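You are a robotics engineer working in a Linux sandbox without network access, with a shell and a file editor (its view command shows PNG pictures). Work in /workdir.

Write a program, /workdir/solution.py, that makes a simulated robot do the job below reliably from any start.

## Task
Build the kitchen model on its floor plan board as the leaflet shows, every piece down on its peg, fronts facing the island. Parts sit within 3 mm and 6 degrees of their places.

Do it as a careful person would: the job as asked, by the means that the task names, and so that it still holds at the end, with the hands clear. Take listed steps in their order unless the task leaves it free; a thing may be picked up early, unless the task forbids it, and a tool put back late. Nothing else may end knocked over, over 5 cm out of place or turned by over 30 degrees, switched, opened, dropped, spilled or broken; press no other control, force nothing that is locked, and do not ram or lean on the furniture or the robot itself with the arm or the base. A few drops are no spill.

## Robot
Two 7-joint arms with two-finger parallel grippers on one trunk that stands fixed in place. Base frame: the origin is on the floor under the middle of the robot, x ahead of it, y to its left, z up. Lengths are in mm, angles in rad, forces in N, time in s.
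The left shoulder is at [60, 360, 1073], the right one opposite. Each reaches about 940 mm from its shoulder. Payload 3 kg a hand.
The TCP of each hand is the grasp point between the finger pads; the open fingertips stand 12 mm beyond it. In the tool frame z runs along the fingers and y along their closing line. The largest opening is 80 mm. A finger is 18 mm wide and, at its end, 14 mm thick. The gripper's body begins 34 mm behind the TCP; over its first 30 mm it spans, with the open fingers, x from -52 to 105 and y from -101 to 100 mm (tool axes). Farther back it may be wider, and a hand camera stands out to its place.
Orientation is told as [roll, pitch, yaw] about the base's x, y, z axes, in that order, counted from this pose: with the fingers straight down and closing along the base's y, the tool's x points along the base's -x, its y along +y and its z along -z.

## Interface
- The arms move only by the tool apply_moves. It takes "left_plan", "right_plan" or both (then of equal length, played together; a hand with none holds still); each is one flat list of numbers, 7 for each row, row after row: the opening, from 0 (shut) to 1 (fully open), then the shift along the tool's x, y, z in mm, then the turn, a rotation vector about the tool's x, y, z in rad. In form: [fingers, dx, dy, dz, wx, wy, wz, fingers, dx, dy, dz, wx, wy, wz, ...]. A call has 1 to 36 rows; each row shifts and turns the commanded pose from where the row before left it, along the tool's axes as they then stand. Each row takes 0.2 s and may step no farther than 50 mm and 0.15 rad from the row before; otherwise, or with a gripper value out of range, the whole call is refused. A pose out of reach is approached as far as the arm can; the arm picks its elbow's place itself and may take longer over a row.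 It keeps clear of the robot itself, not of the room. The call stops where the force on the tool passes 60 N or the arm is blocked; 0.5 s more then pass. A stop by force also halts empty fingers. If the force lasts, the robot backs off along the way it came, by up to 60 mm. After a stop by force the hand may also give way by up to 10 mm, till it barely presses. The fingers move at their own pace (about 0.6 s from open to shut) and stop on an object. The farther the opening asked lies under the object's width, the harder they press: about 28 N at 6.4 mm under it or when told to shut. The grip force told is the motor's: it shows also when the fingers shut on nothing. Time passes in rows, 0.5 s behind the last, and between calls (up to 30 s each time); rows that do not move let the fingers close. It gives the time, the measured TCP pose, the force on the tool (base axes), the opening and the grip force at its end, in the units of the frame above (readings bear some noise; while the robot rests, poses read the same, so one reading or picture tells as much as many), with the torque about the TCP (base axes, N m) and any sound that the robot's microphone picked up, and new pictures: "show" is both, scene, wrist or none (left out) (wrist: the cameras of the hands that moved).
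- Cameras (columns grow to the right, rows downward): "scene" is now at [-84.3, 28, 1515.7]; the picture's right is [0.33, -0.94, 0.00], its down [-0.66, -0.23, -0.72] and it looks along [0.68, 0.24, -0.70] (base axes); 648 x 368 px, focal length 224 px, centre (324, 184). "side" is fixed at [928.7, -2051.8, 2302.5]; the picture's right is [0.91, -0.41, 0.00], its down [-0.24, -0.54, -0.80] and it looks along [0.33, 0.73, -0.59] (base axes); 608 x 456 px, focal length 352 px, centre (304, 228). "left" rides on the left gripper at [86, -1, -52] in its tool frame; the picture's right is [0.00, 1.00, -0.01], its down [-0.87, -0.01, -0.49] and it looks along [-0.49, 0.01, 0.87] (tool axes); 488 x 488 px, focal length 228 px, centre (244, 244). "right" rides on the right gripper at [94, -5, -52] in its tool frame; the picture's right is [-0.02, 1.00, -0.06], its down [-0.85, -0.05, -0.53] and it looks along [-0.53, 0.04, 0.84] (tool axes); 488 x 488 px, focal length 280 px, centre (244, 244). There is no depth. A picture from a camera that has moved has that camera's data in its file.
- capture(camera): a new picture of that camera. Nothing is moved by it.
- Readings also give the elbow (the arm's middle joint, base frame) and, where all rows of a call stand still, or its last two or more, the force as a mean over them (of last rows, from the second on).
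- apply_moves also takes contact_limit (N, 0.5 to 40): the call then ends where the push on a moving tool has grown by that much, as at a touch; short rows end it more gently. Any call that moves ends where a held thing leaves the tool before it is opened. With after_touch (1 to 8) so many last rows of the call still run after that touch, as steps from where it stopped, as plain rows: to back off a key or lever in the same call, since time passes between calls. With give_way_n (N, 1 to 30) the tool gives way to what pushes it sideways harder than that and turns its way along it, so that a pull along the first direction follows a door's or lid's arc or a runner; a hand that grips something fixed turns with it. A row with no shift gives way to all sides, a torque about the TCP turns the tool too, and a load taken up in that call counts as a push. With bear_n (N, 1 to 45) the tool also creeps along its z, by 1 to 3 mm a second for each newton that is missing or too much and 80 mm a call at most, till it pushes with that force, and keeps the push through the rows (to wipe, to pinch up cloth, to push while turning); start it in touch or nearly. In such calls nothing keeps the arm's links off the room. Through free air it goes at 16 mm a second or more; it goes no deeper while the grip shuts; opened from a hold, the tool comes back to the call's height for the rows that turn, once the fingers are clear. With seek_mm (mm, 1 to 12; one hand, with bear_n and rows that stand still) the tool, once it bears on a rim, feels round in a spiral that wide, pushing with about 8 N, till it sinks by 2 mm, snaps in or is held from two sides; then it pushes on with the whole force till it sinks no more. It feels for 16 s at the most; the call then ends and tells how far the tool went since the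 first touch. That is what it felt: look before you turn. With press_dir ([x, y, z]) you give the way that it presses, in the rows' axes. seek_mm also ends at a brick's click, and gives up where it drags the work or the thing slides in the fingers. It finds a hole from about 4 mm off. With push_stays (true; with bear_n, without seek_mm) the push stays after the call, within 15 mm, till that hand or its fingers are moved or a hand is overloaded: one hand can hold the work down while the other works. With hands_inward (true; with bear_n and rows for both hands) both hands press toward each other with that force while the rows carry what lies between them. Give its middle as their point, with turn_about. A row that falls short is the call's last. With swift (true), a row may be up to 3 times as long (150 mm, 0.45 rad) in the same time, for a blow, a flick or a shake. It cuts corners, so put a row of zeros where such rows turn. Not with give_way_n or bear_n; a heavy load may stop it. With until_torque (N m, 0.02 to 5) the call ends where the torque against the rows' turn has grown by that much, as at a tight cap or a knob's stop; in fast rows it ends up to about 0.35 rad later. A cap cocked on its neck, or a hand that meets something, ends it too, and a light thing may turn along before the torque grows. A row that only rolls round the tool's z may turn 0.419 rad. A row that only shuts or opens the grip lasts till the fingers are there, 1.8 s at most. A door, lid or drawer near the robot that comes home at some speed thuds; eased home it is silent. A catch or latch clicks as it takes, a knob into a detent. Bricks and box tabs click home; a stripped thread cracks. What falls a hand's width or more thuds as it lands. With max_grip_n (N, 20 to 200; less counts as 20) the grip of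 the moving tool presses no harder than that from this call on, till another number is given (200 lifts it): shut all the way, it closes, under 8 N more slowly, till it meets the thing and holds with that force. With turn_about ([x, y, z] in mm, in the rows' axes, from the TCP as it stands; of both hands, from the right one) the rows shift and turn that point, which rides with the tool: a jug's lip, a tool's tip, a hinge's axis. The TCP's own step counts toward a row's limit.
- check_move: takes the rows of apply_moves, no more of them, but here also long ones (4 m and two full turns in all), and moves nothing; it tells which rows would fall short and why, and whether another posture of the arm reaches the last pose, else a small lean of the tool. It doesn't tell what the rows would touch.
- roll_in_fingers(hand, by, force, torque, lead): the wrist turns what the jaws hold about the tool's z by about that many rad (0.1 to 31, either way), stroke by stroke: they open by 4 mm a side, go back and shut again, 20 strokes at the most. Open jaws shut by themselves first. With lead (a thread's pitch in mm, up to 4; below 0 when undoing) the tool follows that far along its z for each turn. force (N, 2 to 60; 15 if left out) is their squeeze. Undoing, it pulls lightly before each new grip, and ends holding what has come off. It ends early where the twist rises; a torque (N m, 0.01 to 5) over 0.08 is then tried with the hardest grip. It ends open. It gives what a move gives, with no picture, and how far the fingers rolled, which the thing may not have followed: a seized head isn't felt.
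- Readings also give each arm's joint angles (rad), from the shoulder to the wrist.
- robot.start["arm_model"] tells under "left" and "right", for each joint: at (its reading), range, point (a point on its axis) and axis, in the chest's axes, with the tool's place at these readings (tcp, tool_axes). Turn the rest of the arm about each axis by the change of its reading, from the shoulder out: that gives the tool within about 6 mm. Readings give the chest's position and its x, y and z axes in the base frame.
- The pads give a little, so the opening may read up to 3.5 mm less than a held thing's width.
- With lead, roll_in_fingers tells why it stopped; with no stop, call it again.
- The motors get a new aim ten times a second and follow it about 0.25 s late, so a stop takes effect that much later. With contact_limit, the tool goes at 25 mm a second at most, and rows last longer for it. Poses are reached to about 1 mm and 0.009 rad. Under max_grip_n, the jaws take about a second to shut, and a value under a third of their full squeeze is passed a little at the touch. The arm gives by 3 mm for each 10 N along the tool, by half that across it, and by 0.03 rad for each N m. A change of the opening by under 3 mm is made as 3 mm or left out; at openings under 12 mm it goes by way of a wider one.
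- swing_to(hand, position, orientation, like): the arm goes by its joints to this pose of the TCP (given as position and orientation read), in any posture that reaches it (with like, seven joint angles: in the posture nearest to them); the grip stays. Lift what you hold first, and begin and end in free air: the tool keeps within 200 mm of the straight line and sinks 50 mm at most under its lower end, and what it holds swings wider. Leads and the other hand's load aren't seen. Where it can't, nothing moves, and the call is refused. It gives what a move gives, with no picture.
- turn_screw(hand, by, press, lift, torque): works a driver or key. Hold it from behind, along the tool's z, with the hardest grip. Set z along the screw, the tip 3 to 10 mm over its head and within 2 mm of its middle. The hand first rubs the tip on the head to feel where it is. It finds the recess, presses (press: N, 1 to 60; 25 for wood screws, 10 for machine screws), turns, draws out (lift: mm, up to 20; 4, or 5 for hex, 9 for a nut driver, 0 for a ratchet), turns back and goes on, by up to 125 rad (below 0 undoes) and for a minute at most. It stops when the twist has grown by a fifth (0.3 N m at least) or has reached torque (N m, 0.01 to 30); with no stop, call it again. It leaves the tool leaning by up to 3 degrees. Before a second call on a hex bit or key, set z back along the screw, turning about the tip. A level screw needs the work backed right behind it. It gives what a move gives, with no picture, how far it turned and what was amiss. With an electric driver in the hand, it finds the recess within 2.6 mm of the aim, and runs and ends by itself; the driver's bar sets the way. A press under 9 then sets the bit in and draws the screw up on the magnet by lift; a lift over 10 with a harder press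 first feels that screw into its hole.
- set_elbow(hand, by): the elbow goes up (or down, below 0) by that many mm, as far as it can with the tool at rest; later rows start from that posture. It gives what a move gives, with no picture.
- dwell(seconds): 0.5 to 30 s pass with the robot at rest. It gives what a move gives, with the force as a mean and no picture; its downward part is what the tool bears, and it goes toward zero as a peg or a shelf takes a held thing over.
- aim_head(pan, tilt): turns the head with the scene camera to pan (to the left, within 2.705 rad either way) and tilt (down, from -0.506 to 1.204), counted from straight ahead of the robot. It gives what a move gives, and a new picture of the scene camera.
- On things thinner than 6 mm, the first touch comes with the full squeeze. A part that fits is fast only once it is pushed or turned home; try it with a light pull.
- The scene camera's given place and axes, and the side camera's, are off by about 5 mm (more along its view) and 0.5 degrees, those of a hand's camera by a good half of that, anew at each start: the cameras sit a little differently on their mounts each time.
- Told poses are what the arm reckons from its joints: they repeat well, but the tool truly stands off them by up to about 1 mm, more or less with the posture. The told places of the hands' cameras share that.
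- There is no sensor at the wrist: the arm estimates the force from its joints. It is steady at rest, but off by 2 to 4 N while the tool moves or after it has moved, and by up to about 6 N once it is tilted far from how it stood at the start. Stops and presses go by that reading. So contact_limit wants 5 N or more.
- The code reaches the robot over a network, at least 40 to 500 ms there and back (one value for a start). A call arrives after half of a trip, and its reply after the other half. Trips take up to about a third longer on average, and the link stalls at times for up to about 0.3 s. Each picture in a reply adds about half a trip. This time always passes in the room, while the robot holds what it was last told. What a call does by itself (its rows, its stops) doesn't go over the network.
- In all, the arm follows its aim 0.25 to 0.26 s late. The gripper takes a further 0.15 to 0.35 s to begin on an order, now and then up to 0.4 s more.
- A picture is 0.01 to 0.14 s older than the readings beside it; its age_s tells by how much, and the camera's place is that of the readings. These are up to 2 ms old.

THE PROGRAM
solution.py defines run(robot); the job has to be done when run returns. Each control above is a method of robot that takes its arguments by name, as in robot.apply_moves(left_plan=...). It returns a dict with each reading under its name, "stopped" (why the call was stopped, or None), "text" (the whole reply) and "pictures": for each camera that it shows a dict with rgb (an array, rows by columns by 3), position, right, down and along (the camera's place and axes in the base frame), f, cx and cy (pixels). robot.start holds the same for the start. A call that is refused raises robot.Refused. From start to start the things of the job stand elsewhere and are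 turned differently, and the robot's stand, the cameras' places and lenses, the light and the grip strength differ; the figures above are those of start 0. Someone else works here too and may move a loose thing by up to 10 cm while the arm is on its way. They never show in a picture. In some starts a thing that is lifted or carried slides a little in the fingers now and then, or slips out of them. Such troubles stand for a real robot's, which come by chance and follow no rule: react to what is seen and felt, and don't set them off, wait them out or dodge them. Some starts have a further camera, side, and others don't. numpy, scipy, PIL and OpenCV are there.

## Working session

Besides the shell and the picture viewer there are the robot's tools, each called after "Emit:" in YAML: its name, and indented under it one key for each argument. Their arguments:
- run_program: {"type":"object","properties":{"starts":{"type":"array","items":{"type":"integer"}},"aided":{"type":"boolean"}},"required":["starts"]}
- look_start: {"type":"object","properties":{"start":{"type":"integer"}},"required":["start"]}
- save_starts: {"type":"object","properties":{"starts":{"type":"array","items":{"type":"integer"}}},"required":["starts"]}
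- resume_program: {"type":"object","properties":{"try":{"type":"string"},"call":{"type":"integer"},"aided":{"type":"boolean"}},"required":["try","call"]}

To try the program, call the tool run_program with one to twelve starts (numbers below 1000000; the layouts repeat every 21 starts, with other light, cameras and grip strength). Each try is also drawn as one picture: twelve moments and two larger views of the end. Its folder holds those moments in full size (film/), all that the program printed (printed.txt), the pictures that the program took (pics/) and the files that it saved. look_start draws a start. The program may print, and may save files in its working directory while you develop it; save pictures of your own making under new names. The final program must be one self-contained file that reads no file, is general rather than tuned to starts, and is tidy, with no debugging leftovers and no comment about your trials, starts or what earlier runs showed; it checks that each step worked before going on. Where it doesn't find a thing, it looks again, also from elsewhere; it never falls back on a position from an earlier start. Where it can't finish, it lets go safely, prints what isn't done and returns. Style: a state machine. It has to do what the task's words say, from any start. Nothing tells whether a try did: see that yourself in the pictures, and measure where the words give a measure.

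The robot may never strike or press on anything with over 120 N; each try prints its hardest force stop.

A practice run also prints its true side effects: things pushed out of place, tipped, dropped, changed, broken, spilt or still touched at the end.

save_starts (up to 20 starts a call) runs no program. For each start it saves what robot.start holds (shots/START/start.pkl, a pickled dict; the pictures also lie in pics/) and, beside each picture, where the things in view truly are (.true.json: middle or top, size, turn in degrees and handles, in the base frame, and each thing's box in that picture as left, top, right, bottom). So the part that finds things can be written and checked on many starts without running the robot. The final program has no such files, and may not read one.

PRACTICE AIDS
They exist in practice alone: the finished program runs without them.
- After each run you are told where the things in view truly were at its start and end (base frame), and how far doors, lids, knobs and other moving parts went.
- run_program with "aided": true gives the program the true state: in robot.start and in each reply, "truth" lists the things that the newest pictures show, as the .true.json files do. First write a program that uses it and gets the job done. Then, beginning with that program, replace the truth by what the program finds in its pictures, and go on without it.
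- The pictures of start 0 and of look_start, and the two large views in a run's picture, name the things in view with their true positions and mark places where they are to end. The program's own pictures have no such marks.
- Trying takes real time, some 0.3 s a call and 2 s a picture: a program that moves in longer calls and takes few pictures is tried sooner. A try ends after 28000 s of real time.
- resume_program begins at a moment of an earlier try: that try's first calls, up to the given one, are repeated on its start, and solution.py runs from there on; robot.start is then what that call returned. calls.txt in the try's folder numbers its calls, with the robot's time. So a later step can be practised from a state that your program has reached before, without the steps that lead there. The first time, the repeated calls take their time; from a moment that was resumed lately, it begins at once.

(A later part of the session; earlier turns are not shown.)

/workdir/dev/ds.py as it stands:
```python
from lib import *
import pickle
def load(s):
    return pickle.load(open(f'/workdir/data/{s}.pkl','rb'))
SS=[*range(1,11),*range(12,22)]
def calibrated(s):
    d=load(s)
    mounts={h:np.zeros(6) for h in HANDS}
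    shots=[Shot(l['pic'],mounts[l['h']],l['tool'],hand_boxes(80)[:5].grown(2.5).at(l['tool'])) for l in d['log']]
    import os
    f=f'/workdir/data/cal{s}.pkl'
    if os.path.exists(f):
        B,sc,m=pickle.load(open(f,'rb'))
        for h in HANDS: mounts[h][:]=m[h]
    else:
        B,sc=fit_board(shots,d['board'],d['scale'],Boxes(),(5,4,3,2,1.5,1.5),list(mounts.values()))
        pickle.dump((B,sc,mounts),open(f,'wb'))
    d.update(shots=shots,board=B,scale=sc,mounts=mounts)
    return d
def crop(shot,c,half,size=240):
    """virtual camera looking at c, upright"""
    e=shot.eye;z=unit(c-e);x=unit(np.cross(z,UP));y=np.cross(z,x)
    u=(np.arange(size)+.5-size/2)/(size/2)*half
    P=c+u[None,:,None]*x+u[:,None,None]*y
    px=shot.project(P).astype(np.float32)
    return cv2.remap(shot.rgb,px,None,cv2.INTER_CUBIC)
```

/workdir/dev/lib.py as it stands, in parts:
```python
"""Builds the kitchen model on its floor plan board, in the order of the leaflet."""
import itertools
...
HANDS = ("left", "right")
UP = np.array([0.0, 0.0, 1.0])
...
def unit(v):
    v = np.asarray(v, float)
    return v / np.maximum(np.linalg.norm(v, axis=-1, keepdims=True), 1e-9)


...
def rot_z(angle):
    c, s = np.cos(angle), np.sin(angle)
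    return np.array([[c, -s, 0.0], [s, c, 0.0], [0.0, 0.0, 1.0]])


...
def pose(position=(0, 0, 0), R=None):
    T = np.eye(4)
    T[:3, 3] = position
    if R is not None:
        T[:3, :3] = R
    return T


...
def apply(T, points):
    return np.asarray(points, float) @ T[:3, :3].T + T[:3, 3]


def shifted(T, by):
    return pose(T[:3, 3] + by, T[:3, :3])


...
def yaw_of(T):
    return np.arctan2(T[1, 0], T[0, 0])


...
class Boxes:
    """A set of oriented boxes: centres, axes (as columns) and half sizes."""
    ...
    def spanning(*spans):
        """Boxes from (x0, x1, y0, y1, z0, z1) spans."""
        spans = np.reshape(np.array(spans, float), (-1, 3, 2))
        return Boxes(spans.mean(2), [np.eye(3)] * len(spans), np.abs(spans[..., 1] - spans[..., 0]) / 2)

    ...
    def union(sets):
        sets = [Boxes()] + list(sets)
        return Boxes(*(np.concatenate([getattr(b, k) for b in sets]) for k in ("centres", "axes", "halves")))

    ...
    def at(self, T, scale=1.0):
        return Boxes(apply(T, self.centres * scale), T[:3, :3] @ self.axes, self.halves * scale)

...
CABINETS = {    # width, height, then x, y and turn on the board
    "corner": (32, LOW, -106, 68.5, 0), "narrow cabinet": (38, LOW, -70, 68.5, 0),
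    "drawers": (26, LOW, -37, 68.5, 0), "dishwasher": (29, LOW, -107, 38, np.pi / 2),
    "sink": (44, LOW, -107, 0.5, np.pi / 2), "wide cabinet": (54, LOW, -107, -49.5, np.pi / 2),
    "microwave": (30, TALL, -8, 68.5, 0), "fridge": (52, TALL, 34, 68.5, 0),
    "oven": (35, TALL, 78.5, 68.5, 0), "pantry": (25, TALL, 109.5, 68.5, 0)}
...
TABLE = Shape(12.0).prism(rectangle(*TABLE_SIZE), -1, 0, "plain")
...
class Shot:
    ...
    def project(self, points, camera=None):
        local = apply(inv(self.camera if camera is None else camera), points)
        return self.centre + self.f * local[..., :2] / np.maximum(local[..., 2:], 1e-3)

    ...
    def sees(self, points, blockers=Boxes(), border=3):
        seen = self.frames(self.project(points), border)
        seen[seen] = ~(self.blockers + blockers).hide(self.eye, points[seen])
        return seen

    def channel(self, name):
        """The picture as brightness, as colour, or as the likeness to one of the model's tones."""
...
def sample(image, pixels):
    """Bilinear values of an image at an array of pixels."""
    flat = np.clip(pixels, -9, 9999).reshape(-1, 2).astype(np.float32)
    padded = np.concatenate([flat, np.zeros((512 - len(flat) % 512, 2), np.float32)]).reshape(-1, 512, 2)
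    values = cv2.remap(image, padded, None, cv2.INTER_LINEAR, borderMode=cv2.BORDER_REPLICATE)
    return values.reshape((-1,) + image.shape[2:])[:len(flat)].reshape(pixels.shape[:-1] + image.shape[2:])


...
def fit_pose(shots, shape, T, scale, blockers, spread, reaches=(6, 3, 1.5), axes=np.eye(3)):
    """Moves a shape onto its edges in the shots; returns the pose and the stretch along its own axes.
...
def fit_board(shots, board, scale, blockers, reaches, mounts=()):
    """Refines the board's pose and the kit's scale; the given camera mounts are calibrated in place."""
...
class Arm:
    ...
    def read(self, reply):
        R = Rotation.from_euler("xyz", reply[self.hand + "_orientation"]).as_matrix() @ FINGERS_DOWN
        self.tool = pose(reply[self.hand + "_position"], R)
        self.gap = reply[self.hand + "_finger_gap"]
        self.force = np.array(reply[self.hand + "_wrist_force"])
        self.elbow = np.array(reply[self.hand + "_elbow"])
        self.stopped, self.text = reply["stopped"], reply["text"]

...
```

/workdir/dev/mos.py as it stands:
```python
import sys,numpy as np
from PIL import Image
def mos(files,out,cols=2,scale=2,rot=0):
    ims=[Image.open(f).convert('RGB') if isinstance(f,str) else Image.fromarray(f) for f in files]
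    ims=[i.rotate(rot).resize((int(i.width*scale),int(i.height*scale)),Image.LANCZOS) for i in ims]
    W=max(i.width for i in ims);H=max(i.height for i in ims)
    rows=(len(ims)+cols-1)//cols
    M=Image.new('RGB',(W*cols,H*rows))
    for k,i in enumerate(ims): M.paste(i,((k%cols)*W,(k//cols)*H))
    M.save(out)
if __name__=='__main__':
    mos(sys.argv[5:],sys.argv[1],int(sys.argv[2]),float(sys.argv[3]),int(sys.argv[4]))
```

View /tmp/o1.png

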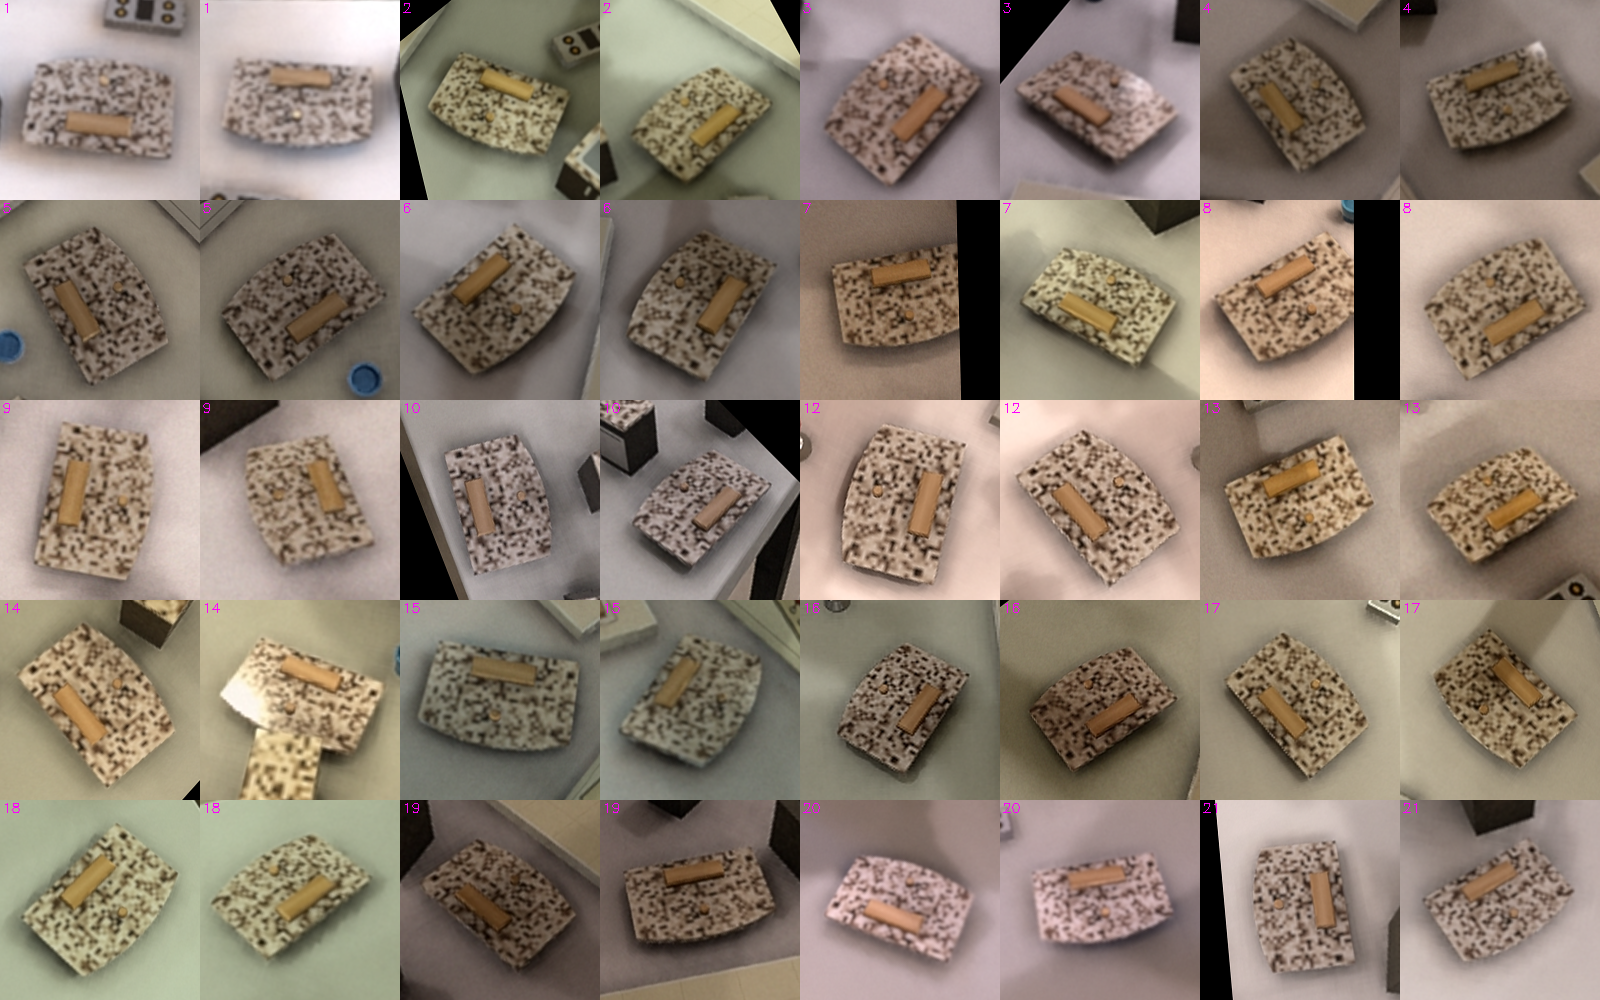

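View /tmp/o.png

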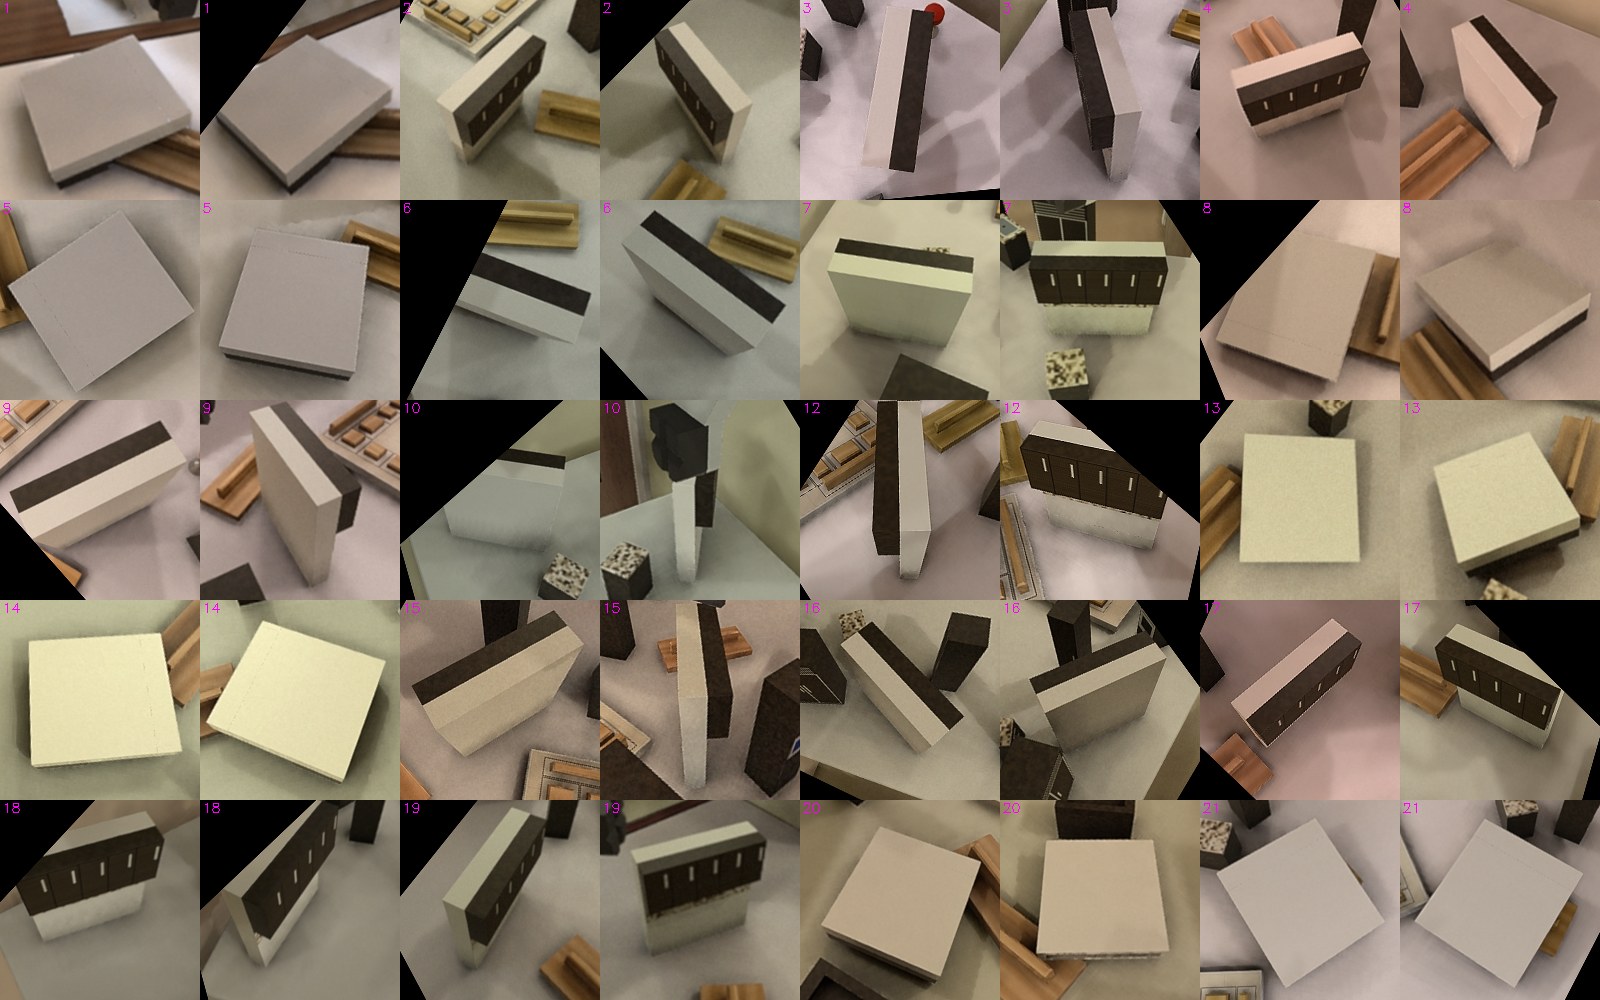

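```bash
cd /workdir/dev; cat >> ds.py <<'EOF'
NAMES={"corner block":"corner","narrow cabinet block":"narrow cabinet","drawer block":"drawers","dishwasher block":"dishwasher","sink block":"sink","wide cabinet block":"wide cabinet","microwave block":"microwave","fridge block":"fridge","oven block":"oven","pantry block":"pantry","cupboard wall block":"wall","island block":"island","model island slab":"slab","hob block":"hob","model bowl piece":"bowl","model stool piece":"stool","peg rest":"rest","floor plan board":"board"}
def tpose(t): return pose((t['centre'][0],t['centre'][1],t['foot_top_z'][0]),rot_z(np.radians(t['yaw'])))
def tbox(t):
    w,dd,h=t['size']; return Boxes.spanning((-w/2,w/2,-dd/2,dd/2,0,h)).at(tpose(t))
EOF
cat > faces.py <<'EOF'
from ds import *
import sys
np.set_printoptions(precision=2,suppress=True)
D={s:calibrated(s) for s in SS}
for s,d in D.items():
    t=d['truth']['floor plan board']
    print(s,d['board'][:3,3]-tpose(t)[:3,3],round(np.degrees(yaw_of(d['board']))-t['yaw'],1),round(d['scale']*270-t['size'][0],1), 'rest' , d['truth'].get('peg rest',{}).get('size'))
K=4
out={}
for full,name in NAMES.items():
    if name in('board',): continue
    sizes=[np.array(t['size'])/d['scale'] for d in D.values() for t in d['truth'].values() if t['name']==full and t['tilt']<5]
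    if not sizes: continue
    w,dd,h=np.mean(sizes,0);print(name,np.mean(sizes,0),np.std(sizes,0),len(sizes))
    faces={'front':((0,-dd/2,h/2),(1,0,0),(0,0,-1),w,h),'right':((w/2,0,h/2),(0,1,0),(0,0,-1),dd,h),'back':((0,dd/2,h/2),(-1,0,0),(0,0,-1),w,h),'left':((-w/2,0,h/2),(0,-1,0),(0,0,-1),dd,h),'top':((0,0,h),(1,0,0),(0,-1,0),w,dd)}
    if name=='slab':
        faces={z:((0,0,z),(1,0,0),(0,-1,0),w,dd) for z in (9,10,11,15)}
    for fn,(c,u,v,a,b) in faces.items():
        uu=(np.arange(int((a+8)*K))+.5)/K-(a+8)/2;vv=(np.arange(int((b+8)*K))+.5)/K-(b+8)/2
        P=np.array(c)+uu[None,:,None]*np.array(u)+vv[:,None,None]*np.array(v);n=-np.cross(u,v)
        acc=np.zeros(P.shape);W=1e-9
        for d in D.values():
            for k,t in d['truth'].items():
                if t['name']!=full or t['tilt']>5: continue
                T=shifted(tpose(t),d['board'][:3,3]-tpose(d['truth']['floor plan board'])[:3,3]);Q=apply(T,P*d['scale']);cw=apply(T,np.array(c)*d['scale'])
                others=Boxes.union([tbox(o) for kk,o in d['truth'].items() if kk!=k and 'board' not in kk])
                for sh in d['shots']:
                    r=sh.eye-cw;co=unit(r)@T[:3,:3]@n
                    if co>.3 and sh.sees(Q[::20,::20].reshape(-1,3),others).all():
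                        wt=(co*sh.f/np.linalg.norm(r))**4
                        im=sample(sh.channel('colour'),sh.project(Q));ref=np.percentile(sh.rgb[100:400:4,100:400:4].reshape(-1,3),70,axis=0)
                        acc+=wt*im/ref*170;W+=wt
        out[name,fn]=np.uint8(np.clip(acc/W,0,255))
pickle.dump(out,open('/tmp/faces.pkl','wb'))
def sheet(names,f):
    M=np.full((1100,1700,3),255,np.uint8);x=y=H=0
    for n in names:
        ims=[v for (a,b),v in out.items() if a==n]
        if not ims: continue
        if x+sum(i.shape[1]+2 for i in ims)>1700: x=0;y+=H+4;H=0
        x0=x
        for i in ims: M[y:y+i.shape[0],x:x+i.shape[1]]=i;x+=i.shape[1]+2;H=max(H,i.shape[0])
        cv2.putText(M,n,(x0,y+12),0,.5,(255,0,255));x+=10
    cv2.imwrite(f,M[:y+H,:,::-1])
sheet(['corner','narrow cabinet','drawers','dishwasher','sink','bowl','wide cabinet','stool','hob'],'/tmp/o1.png')
sheet(['microwave','oven','fridge','pantry'],'/tmp/o2.png')
sheet(['wall','island','slab'],'/tmp/o3.png')
EOF
time python3 faces.py
```

```text
1 [-0.59 -0.02 -5.7 ] 0.3 0.3 rest None
2 [  4.93   2.4  -20.57] -0.1 5.2 rest None
3 [-0.46  0.38 -0.78] 0.3 0.3 rest None
4 [-0.76 -0.41  1.34] -0.2 0.6 rest None
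5 [ 0.   -0.38 -0.86] 0.0 0.3 rest None
6 [0.06 0.4  1.95] -0.2 -0.2 rest None
7 [-0.76 -1.39 -0.53] 0.2 -0.1 rest None
8 [ 0.78 -0.67  0.14] 0.3 0.2 rest None
9 [-0.33 -0.37  1.35] -0.1 -0.2 rest None
10 [ 0.41 -0.12 -1.41] -0.2 0.5 rest None
12 [-0.77  0.85  0.26] 0.5 0.2 rest None
13 [-0.37  0.92  0.89] 0.4 -0.1 rest None
14 [-0.75 -0.21  2.62] 0.4 0.3 rest None
15 [ 0.03 -0.14  3.27] -0.4 0.4 rest None
16 [-0.51  0.39 -1.29] 0.0 0.1 rest None
17 [-0.25  0.06  1.76] -0.4 0.1 rest None
18 [ 2.45  1.8  -5.16] 0.5 9.8 rest None
19 [-0.31  0.22  2.8 ] 0.1 0.3 rest None
20 [ -0.8   -6.31 -27.11] -0.9 2.0 rest None
21 [ 0.2  -0.17 -2.99] -0.3 0.4 rest [104.0, 52.0, 27.0]
corner [31.77 29.78 45.96] [0.44 0.38 0.45] 20
narrow cabinet [37.84 29.78 45.96] [0.45 0.38 0.45] 20
drawers [25.89 29.78 45.96] [0.39 0.38 0.45] 20
dishwasher [28.78 29.78 45.96] [0.37 0.38 0.45] 20
sink [44.01 29.78 45.96] [0.46 0.38 0.45] 20
wide cabinet [53.68 29.78 45.96] [0.5  0.38 0.45] 20
microwave [ 29.78  29.78 107.74] [0.38 0.38 0.95] 20
fridge [ 51.73  29.78 107.74] [0.54 0.38 0.95] 20
oven [ 34.86  29.78 107.74] [0.48 0.38 0.95] 20
pantry [ 24.89  29.78 107.74] [0.4  0.38 0.95] 20
wall [ 97.56  29.74 107.59] [1.05 0.38 1.07] 13
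island [75.69 44.01 42.97] [0.79 0.46 0.47] 20
slab [81.7  56.86 15.44] [0.78 0.57 0.34] 20
hob [49.89 23.85  9.01] [0.49 0.39 0.35] 20
bowl [17.93 17.93 14.99] [0.28 0.28 0.27] 20
stool [19.96 19.96 37.83] [0.29 0.29 0.47] 22
rest [107.03  53.52  27.79] [0. 0. 0.] 1Traceback (most recent call last):
  File "/workdir/dev/faces.py", line 46, in <module>
    sheet(['microwave','oven','fridge','pantry'],'/tmp/o2.png')
    ~~~~~^^^^^^^^^^^^^^^^^^^^^^^^^^^^^^^^^^^^^^^^^^^^^^^^^^^^^^
  File "/workdir/dev/faces.py", line 42, in sheet
    for i in ims: M[y:y+i.shape[0],x:x+i.shape[1]]=i;x+=i.shape[1]+2;H=max(H,i.shape[0])
                  ~^^^^^^^^^^^^^^^^^^^^^^^^^^^^^^^
ValueError: could not broadcast input array from shape (462,131,3) into shape (168,131,3)

real	0m15.863s
user	0m15.678s
sys	0m0.431s
```

```bash
cd /workdir/dev; rm ../data/cal*; python3 - <<'EOF'
s=open('ds.py').read()
s=s.replace("""        B,sc=fit_board(shots,d['board'],d['scale'],Boxes(),(5,4,3,2,1.5,1.5),list(mounts.values()))
""","""        t=d['truth']['floor plan board']
        B,sc=fit_board(shots,tpose(t),t['size'][0]/270,Boxes(),(4,3,2,1.5,1.5),list(mounts.values()))
        dz=t['foot_top_z'][0]-B[2,3];B=shifted(B,dz*UP)
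        for h in HANDS:
            sh=[x for x,l in zip(shots,d['log']) if l['h']==h][-1]
            mounts[h][:3]+=sh.told[:3,:3].T@UP*dz
""")
open('ds.py','w').write(s)
EOF
sed -i 's/(1100,1700,3)/(1500,1700,3)/' faces.py; python3 faces.py
```

```text
1 [-0.59 -0.01  0.  ] 0.3 0.3 rest None
2 [ 0.07 -0.2   0.  ] 0.3 -0.4 rest None
3 [-0.45  0.39  0.  ] 0.3 0.3 rest None
4 [-0.76 -0.41  0.  ] -0.2 0.6 rest None
5 [ 0.   -0.38  0.  ] 0.0 0.3 rest None
6 [0.06 0.4  0.  ] -0.2 -0.2 rest None
7 [-1.05 -1.2   0.  ] 0.1 -0.6 rest None
8 [ 0.78 -0.67  0.  ] 0.3 0.2 rest None
9 [-0.33 -0.37  0.  ] -0.1 -0.2 rest None
10 [ 0.35 -0.22  0.  ] -0.2 0.7 rest None
12 [-0.77  0.85  0.  ] 0.5 0.2 rest None
13 [-0.37  0.92  0.  ] 0.4 -0.1 rest None
14 [-0.75 -0.21  0.  ] 0.4 0.3 rest None
15 [ 0.03 -0.13  0.  ] -0.4 0.4 rest None
16 [-0.51  0.39  0.  ] 0.0 0.1 rest None
17 [-0.25  0.06  0.  ] -0.4 0.1 rest None
18 [-1.09  0.14  0.  ] 0.3 0.2 rest None
19 [-0.31  0.22  0.  ] 0.1 0.3 rest None
20 [-0.59  0.91  0.  ] 0.1 -0.7 rest None
21 [ 0.2  -0.17  0.  ] -0.3 0.4 rest [104.0, 52.0, 27.0]
corner [31.87 29.88 46.12] [0.27 0.28 0.23] 20
narrow cabinet [37.97 29.88 46.12] [0.26 0.28 0.23] 20
drawers [25.98 29.88 46.12] [0.3  0.28 0.23] 20
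dishwasher [28.88 29.88 46.12] [0.27 0.28 0.23] 20
sink [44.16 29.88 46.12] [0.2  0.28 0.23] 20
wide cabinet [53.86 29.88 46.12] [0.25 0.28 0.23] 20
microwave [ 29.88  29.88 108.11] [0.28 0.28 0.34] 20
fridge [ 51.91  29.88 108.11] [0.27 0.28 0.34] 20
oven [ 34.98  29.88 108.11] [0.29 0.28 0.34] 20
pantry [ 24.98  29.88 108.11] [0.31 0.28 0.34] 20
wall [ 98.    29.87 108.07] [0.25 0.27 0.38] 13
island [75.95 44.16 43.12] [0.27 0.2  0.24] 20
slab [81.98 57.06 15.49] [0.28 0.28 0.32] 20
hob [50.06 23.93  9.04] [0.28 0.31 0.37] 20
bowl [17.99 17.99 15.04] [0.27 0.27 0.24] 20
stool [20.05 20.05 37.99] [0.27 0.27 0.26] 22
rest [107.03  53.52  27.79] [0. 0. 0.] 1
```

View /tmp/o1.png

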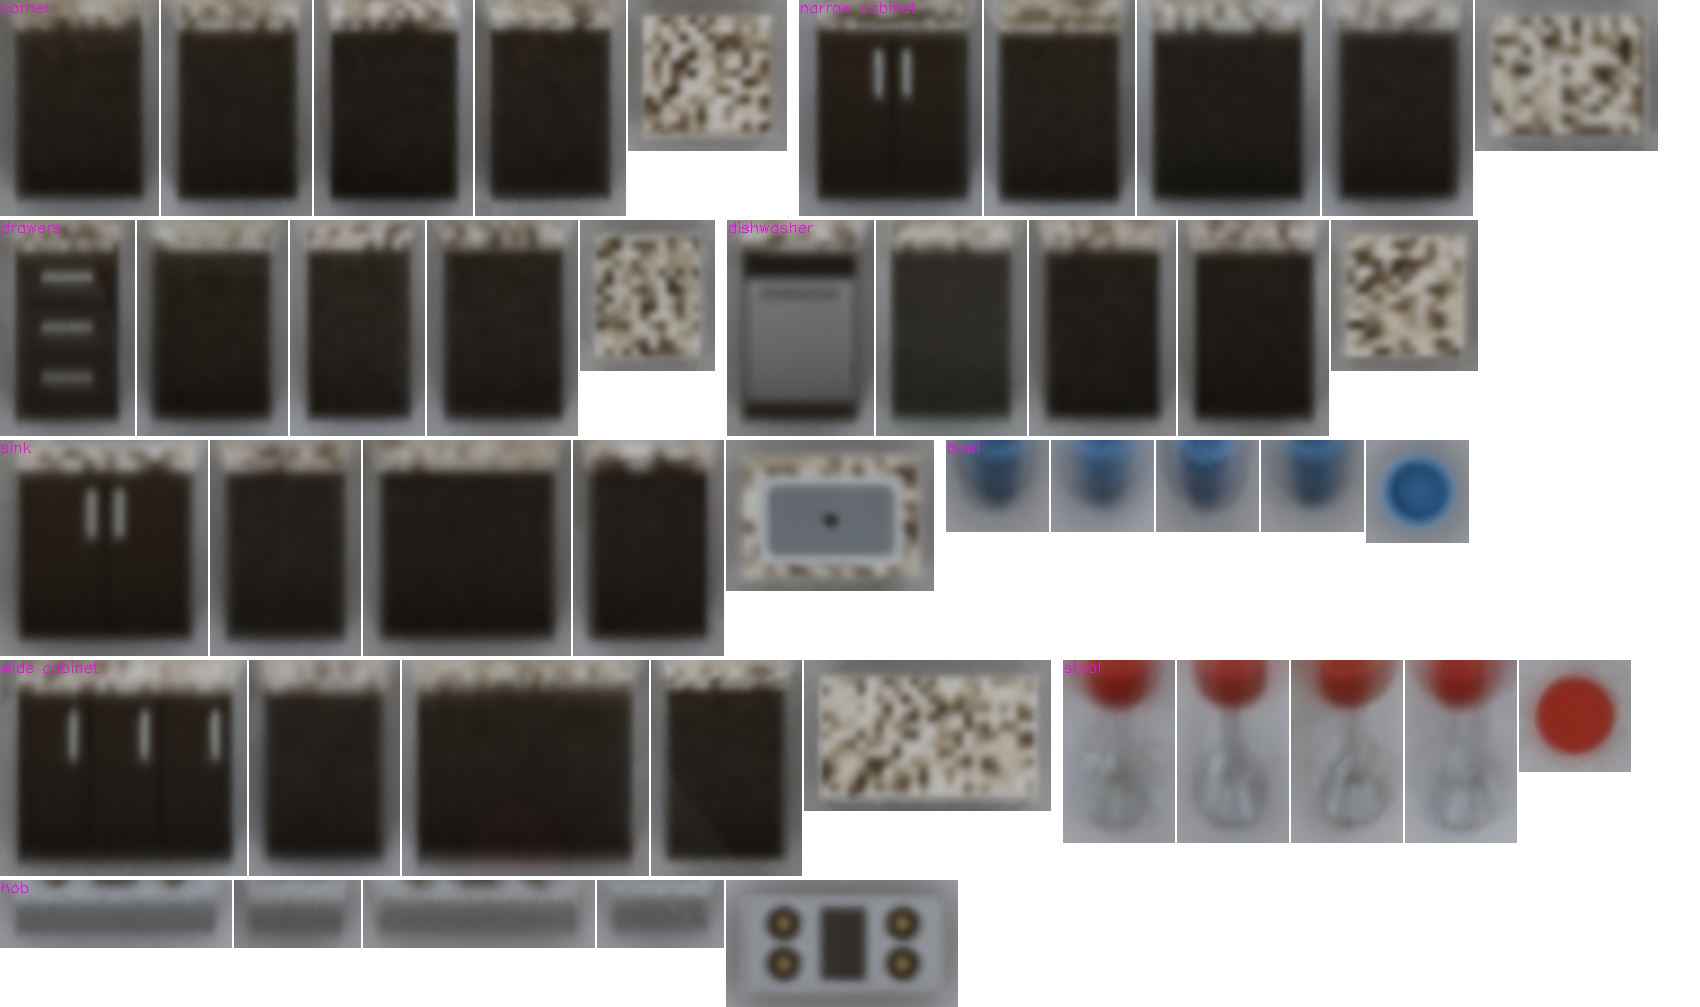

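View /tmp/o2.png

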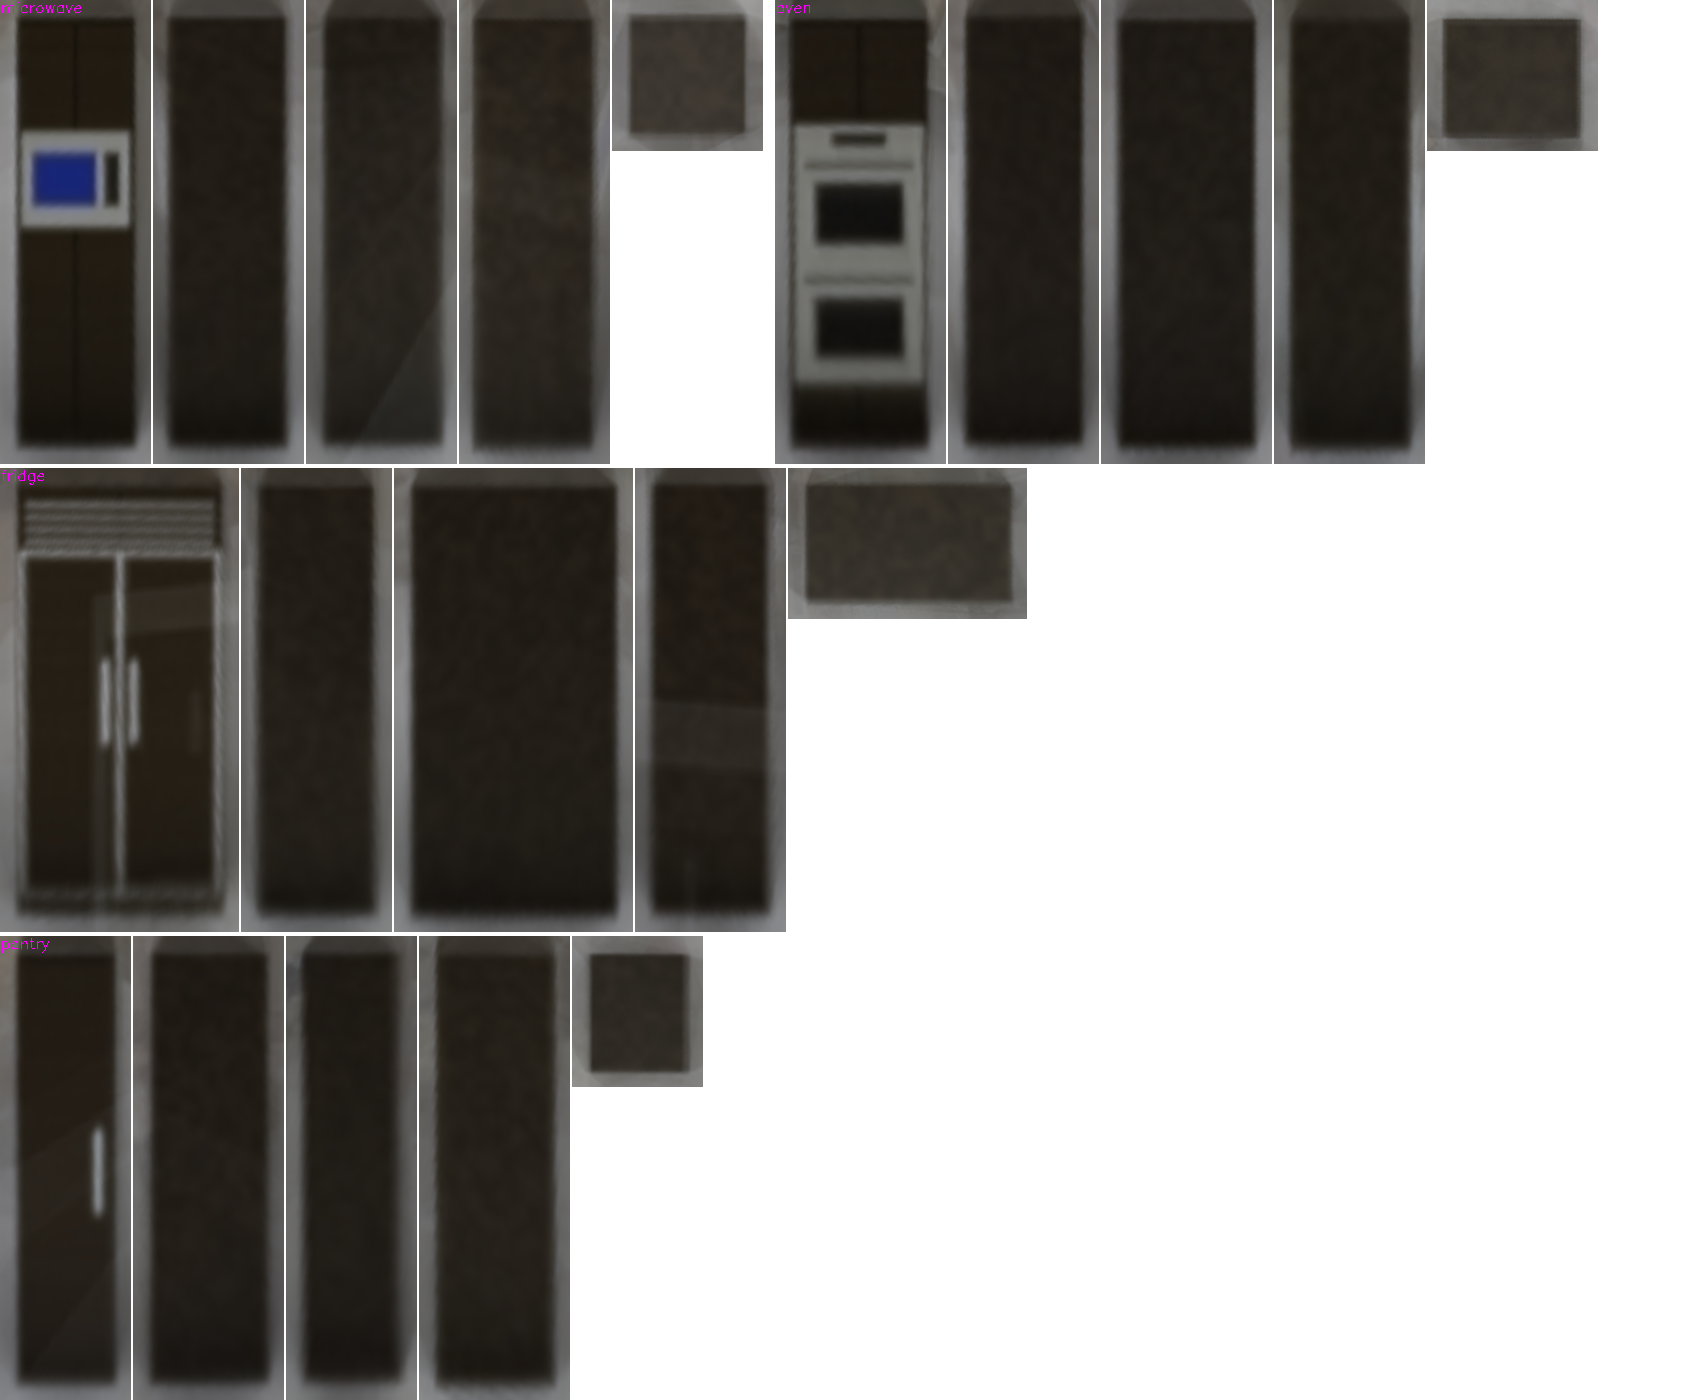

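View /tmp/o3.png

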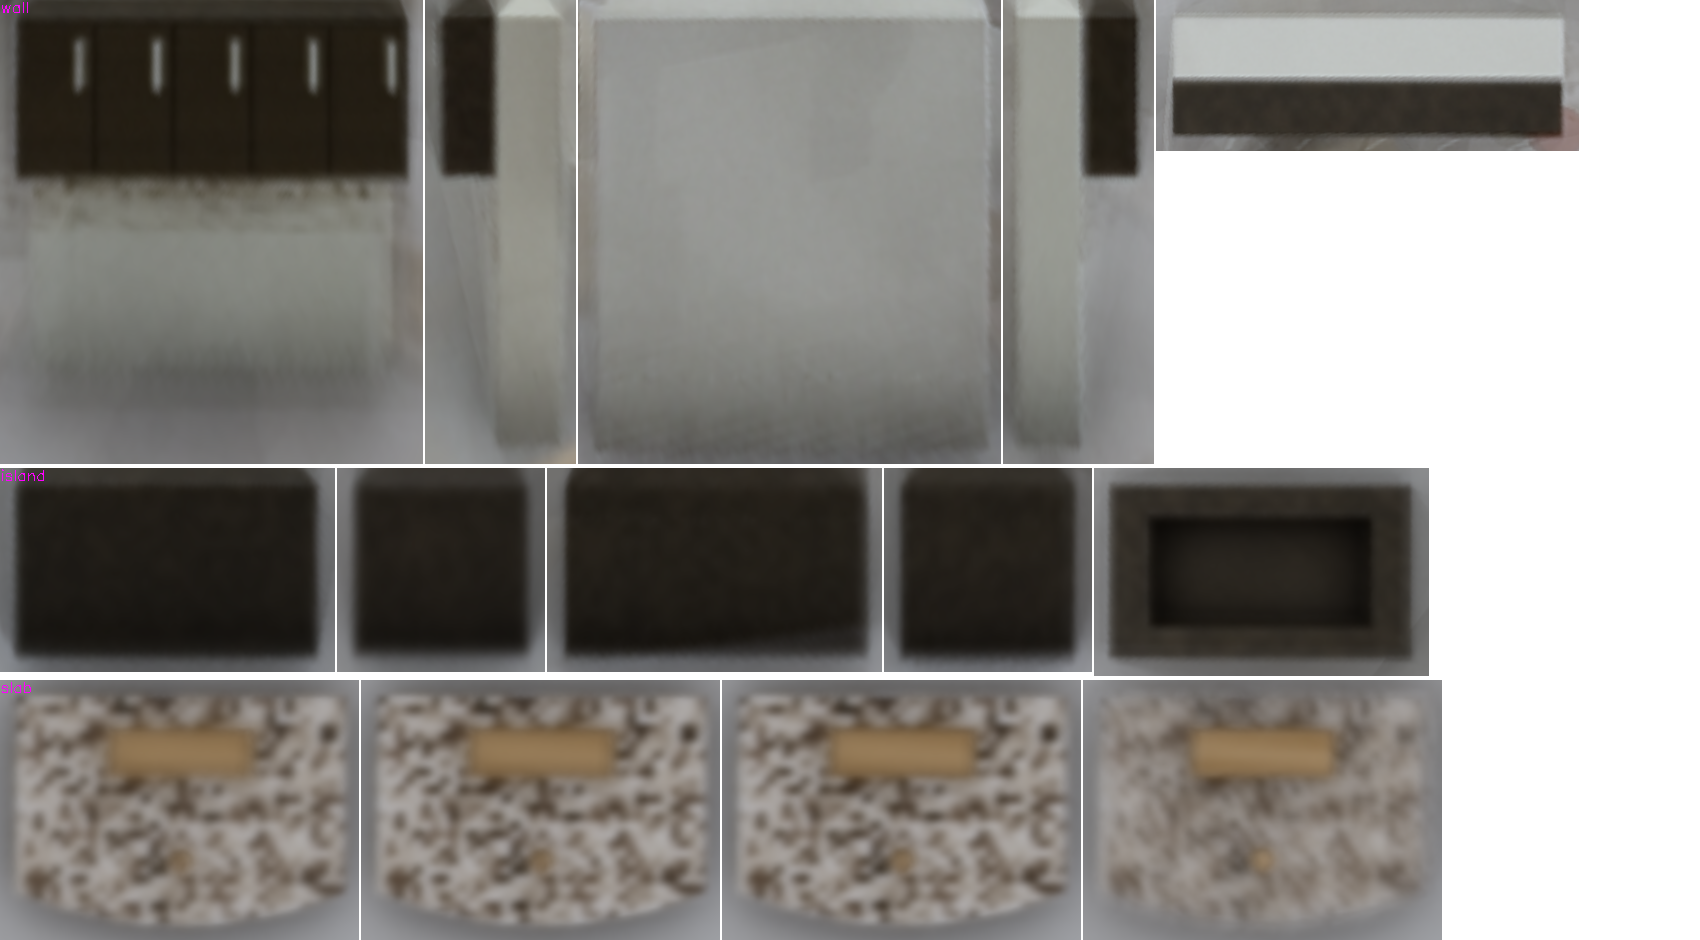

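```bash
cd /workdir/dev
cat > leaf.py <<'EOF'
from ds import *
from mos import mos
ims=[]
for s in SS:
    d=calibrated(s);T=d['table'].copy();T[2,3]=d['board'][2,3]
    T,_=fit_pose(d['shots'],TABLE,T,1,Boxes(),[20,20,0,0,0,.05],(10,6,4,3))
    lean=.26
    u=np.linspace(-25,-485,400);v=np.linspace(320,-5,280)
    P=apply(T,np.stack([100+np.sin(lean)*v[:,None]+0*u,u+0*v[:,None],np.cos(lean)*v[:,None]+0*u],-1))
    n=T[:3,:3]@[-np.cos(lean),0,np.sin(lean)]
    best=np.zeros(P.shape[:2]);im=np.zeros(P.shape,np.uint8)
    for sh in d['shots']:
        r=sh.eye-P;q=(unit(r)@n)*sh.f/np.linalg.norm(r,axis=2)*sh.sees(P.reshape(-1,3)).reshape(P.shape[:2])
        m=q>best;best[m]=q[m];im[m]=sample(sh.rgb,sh.project(P))[m]
    cv2.putText(im,str(s),(2,12),0,.5,(255,0,255));ims.append(im)
mos(ims,'/tmp/o.png',5,.85)
EOF
python3 leaf.py
```

```text
(no output)
```

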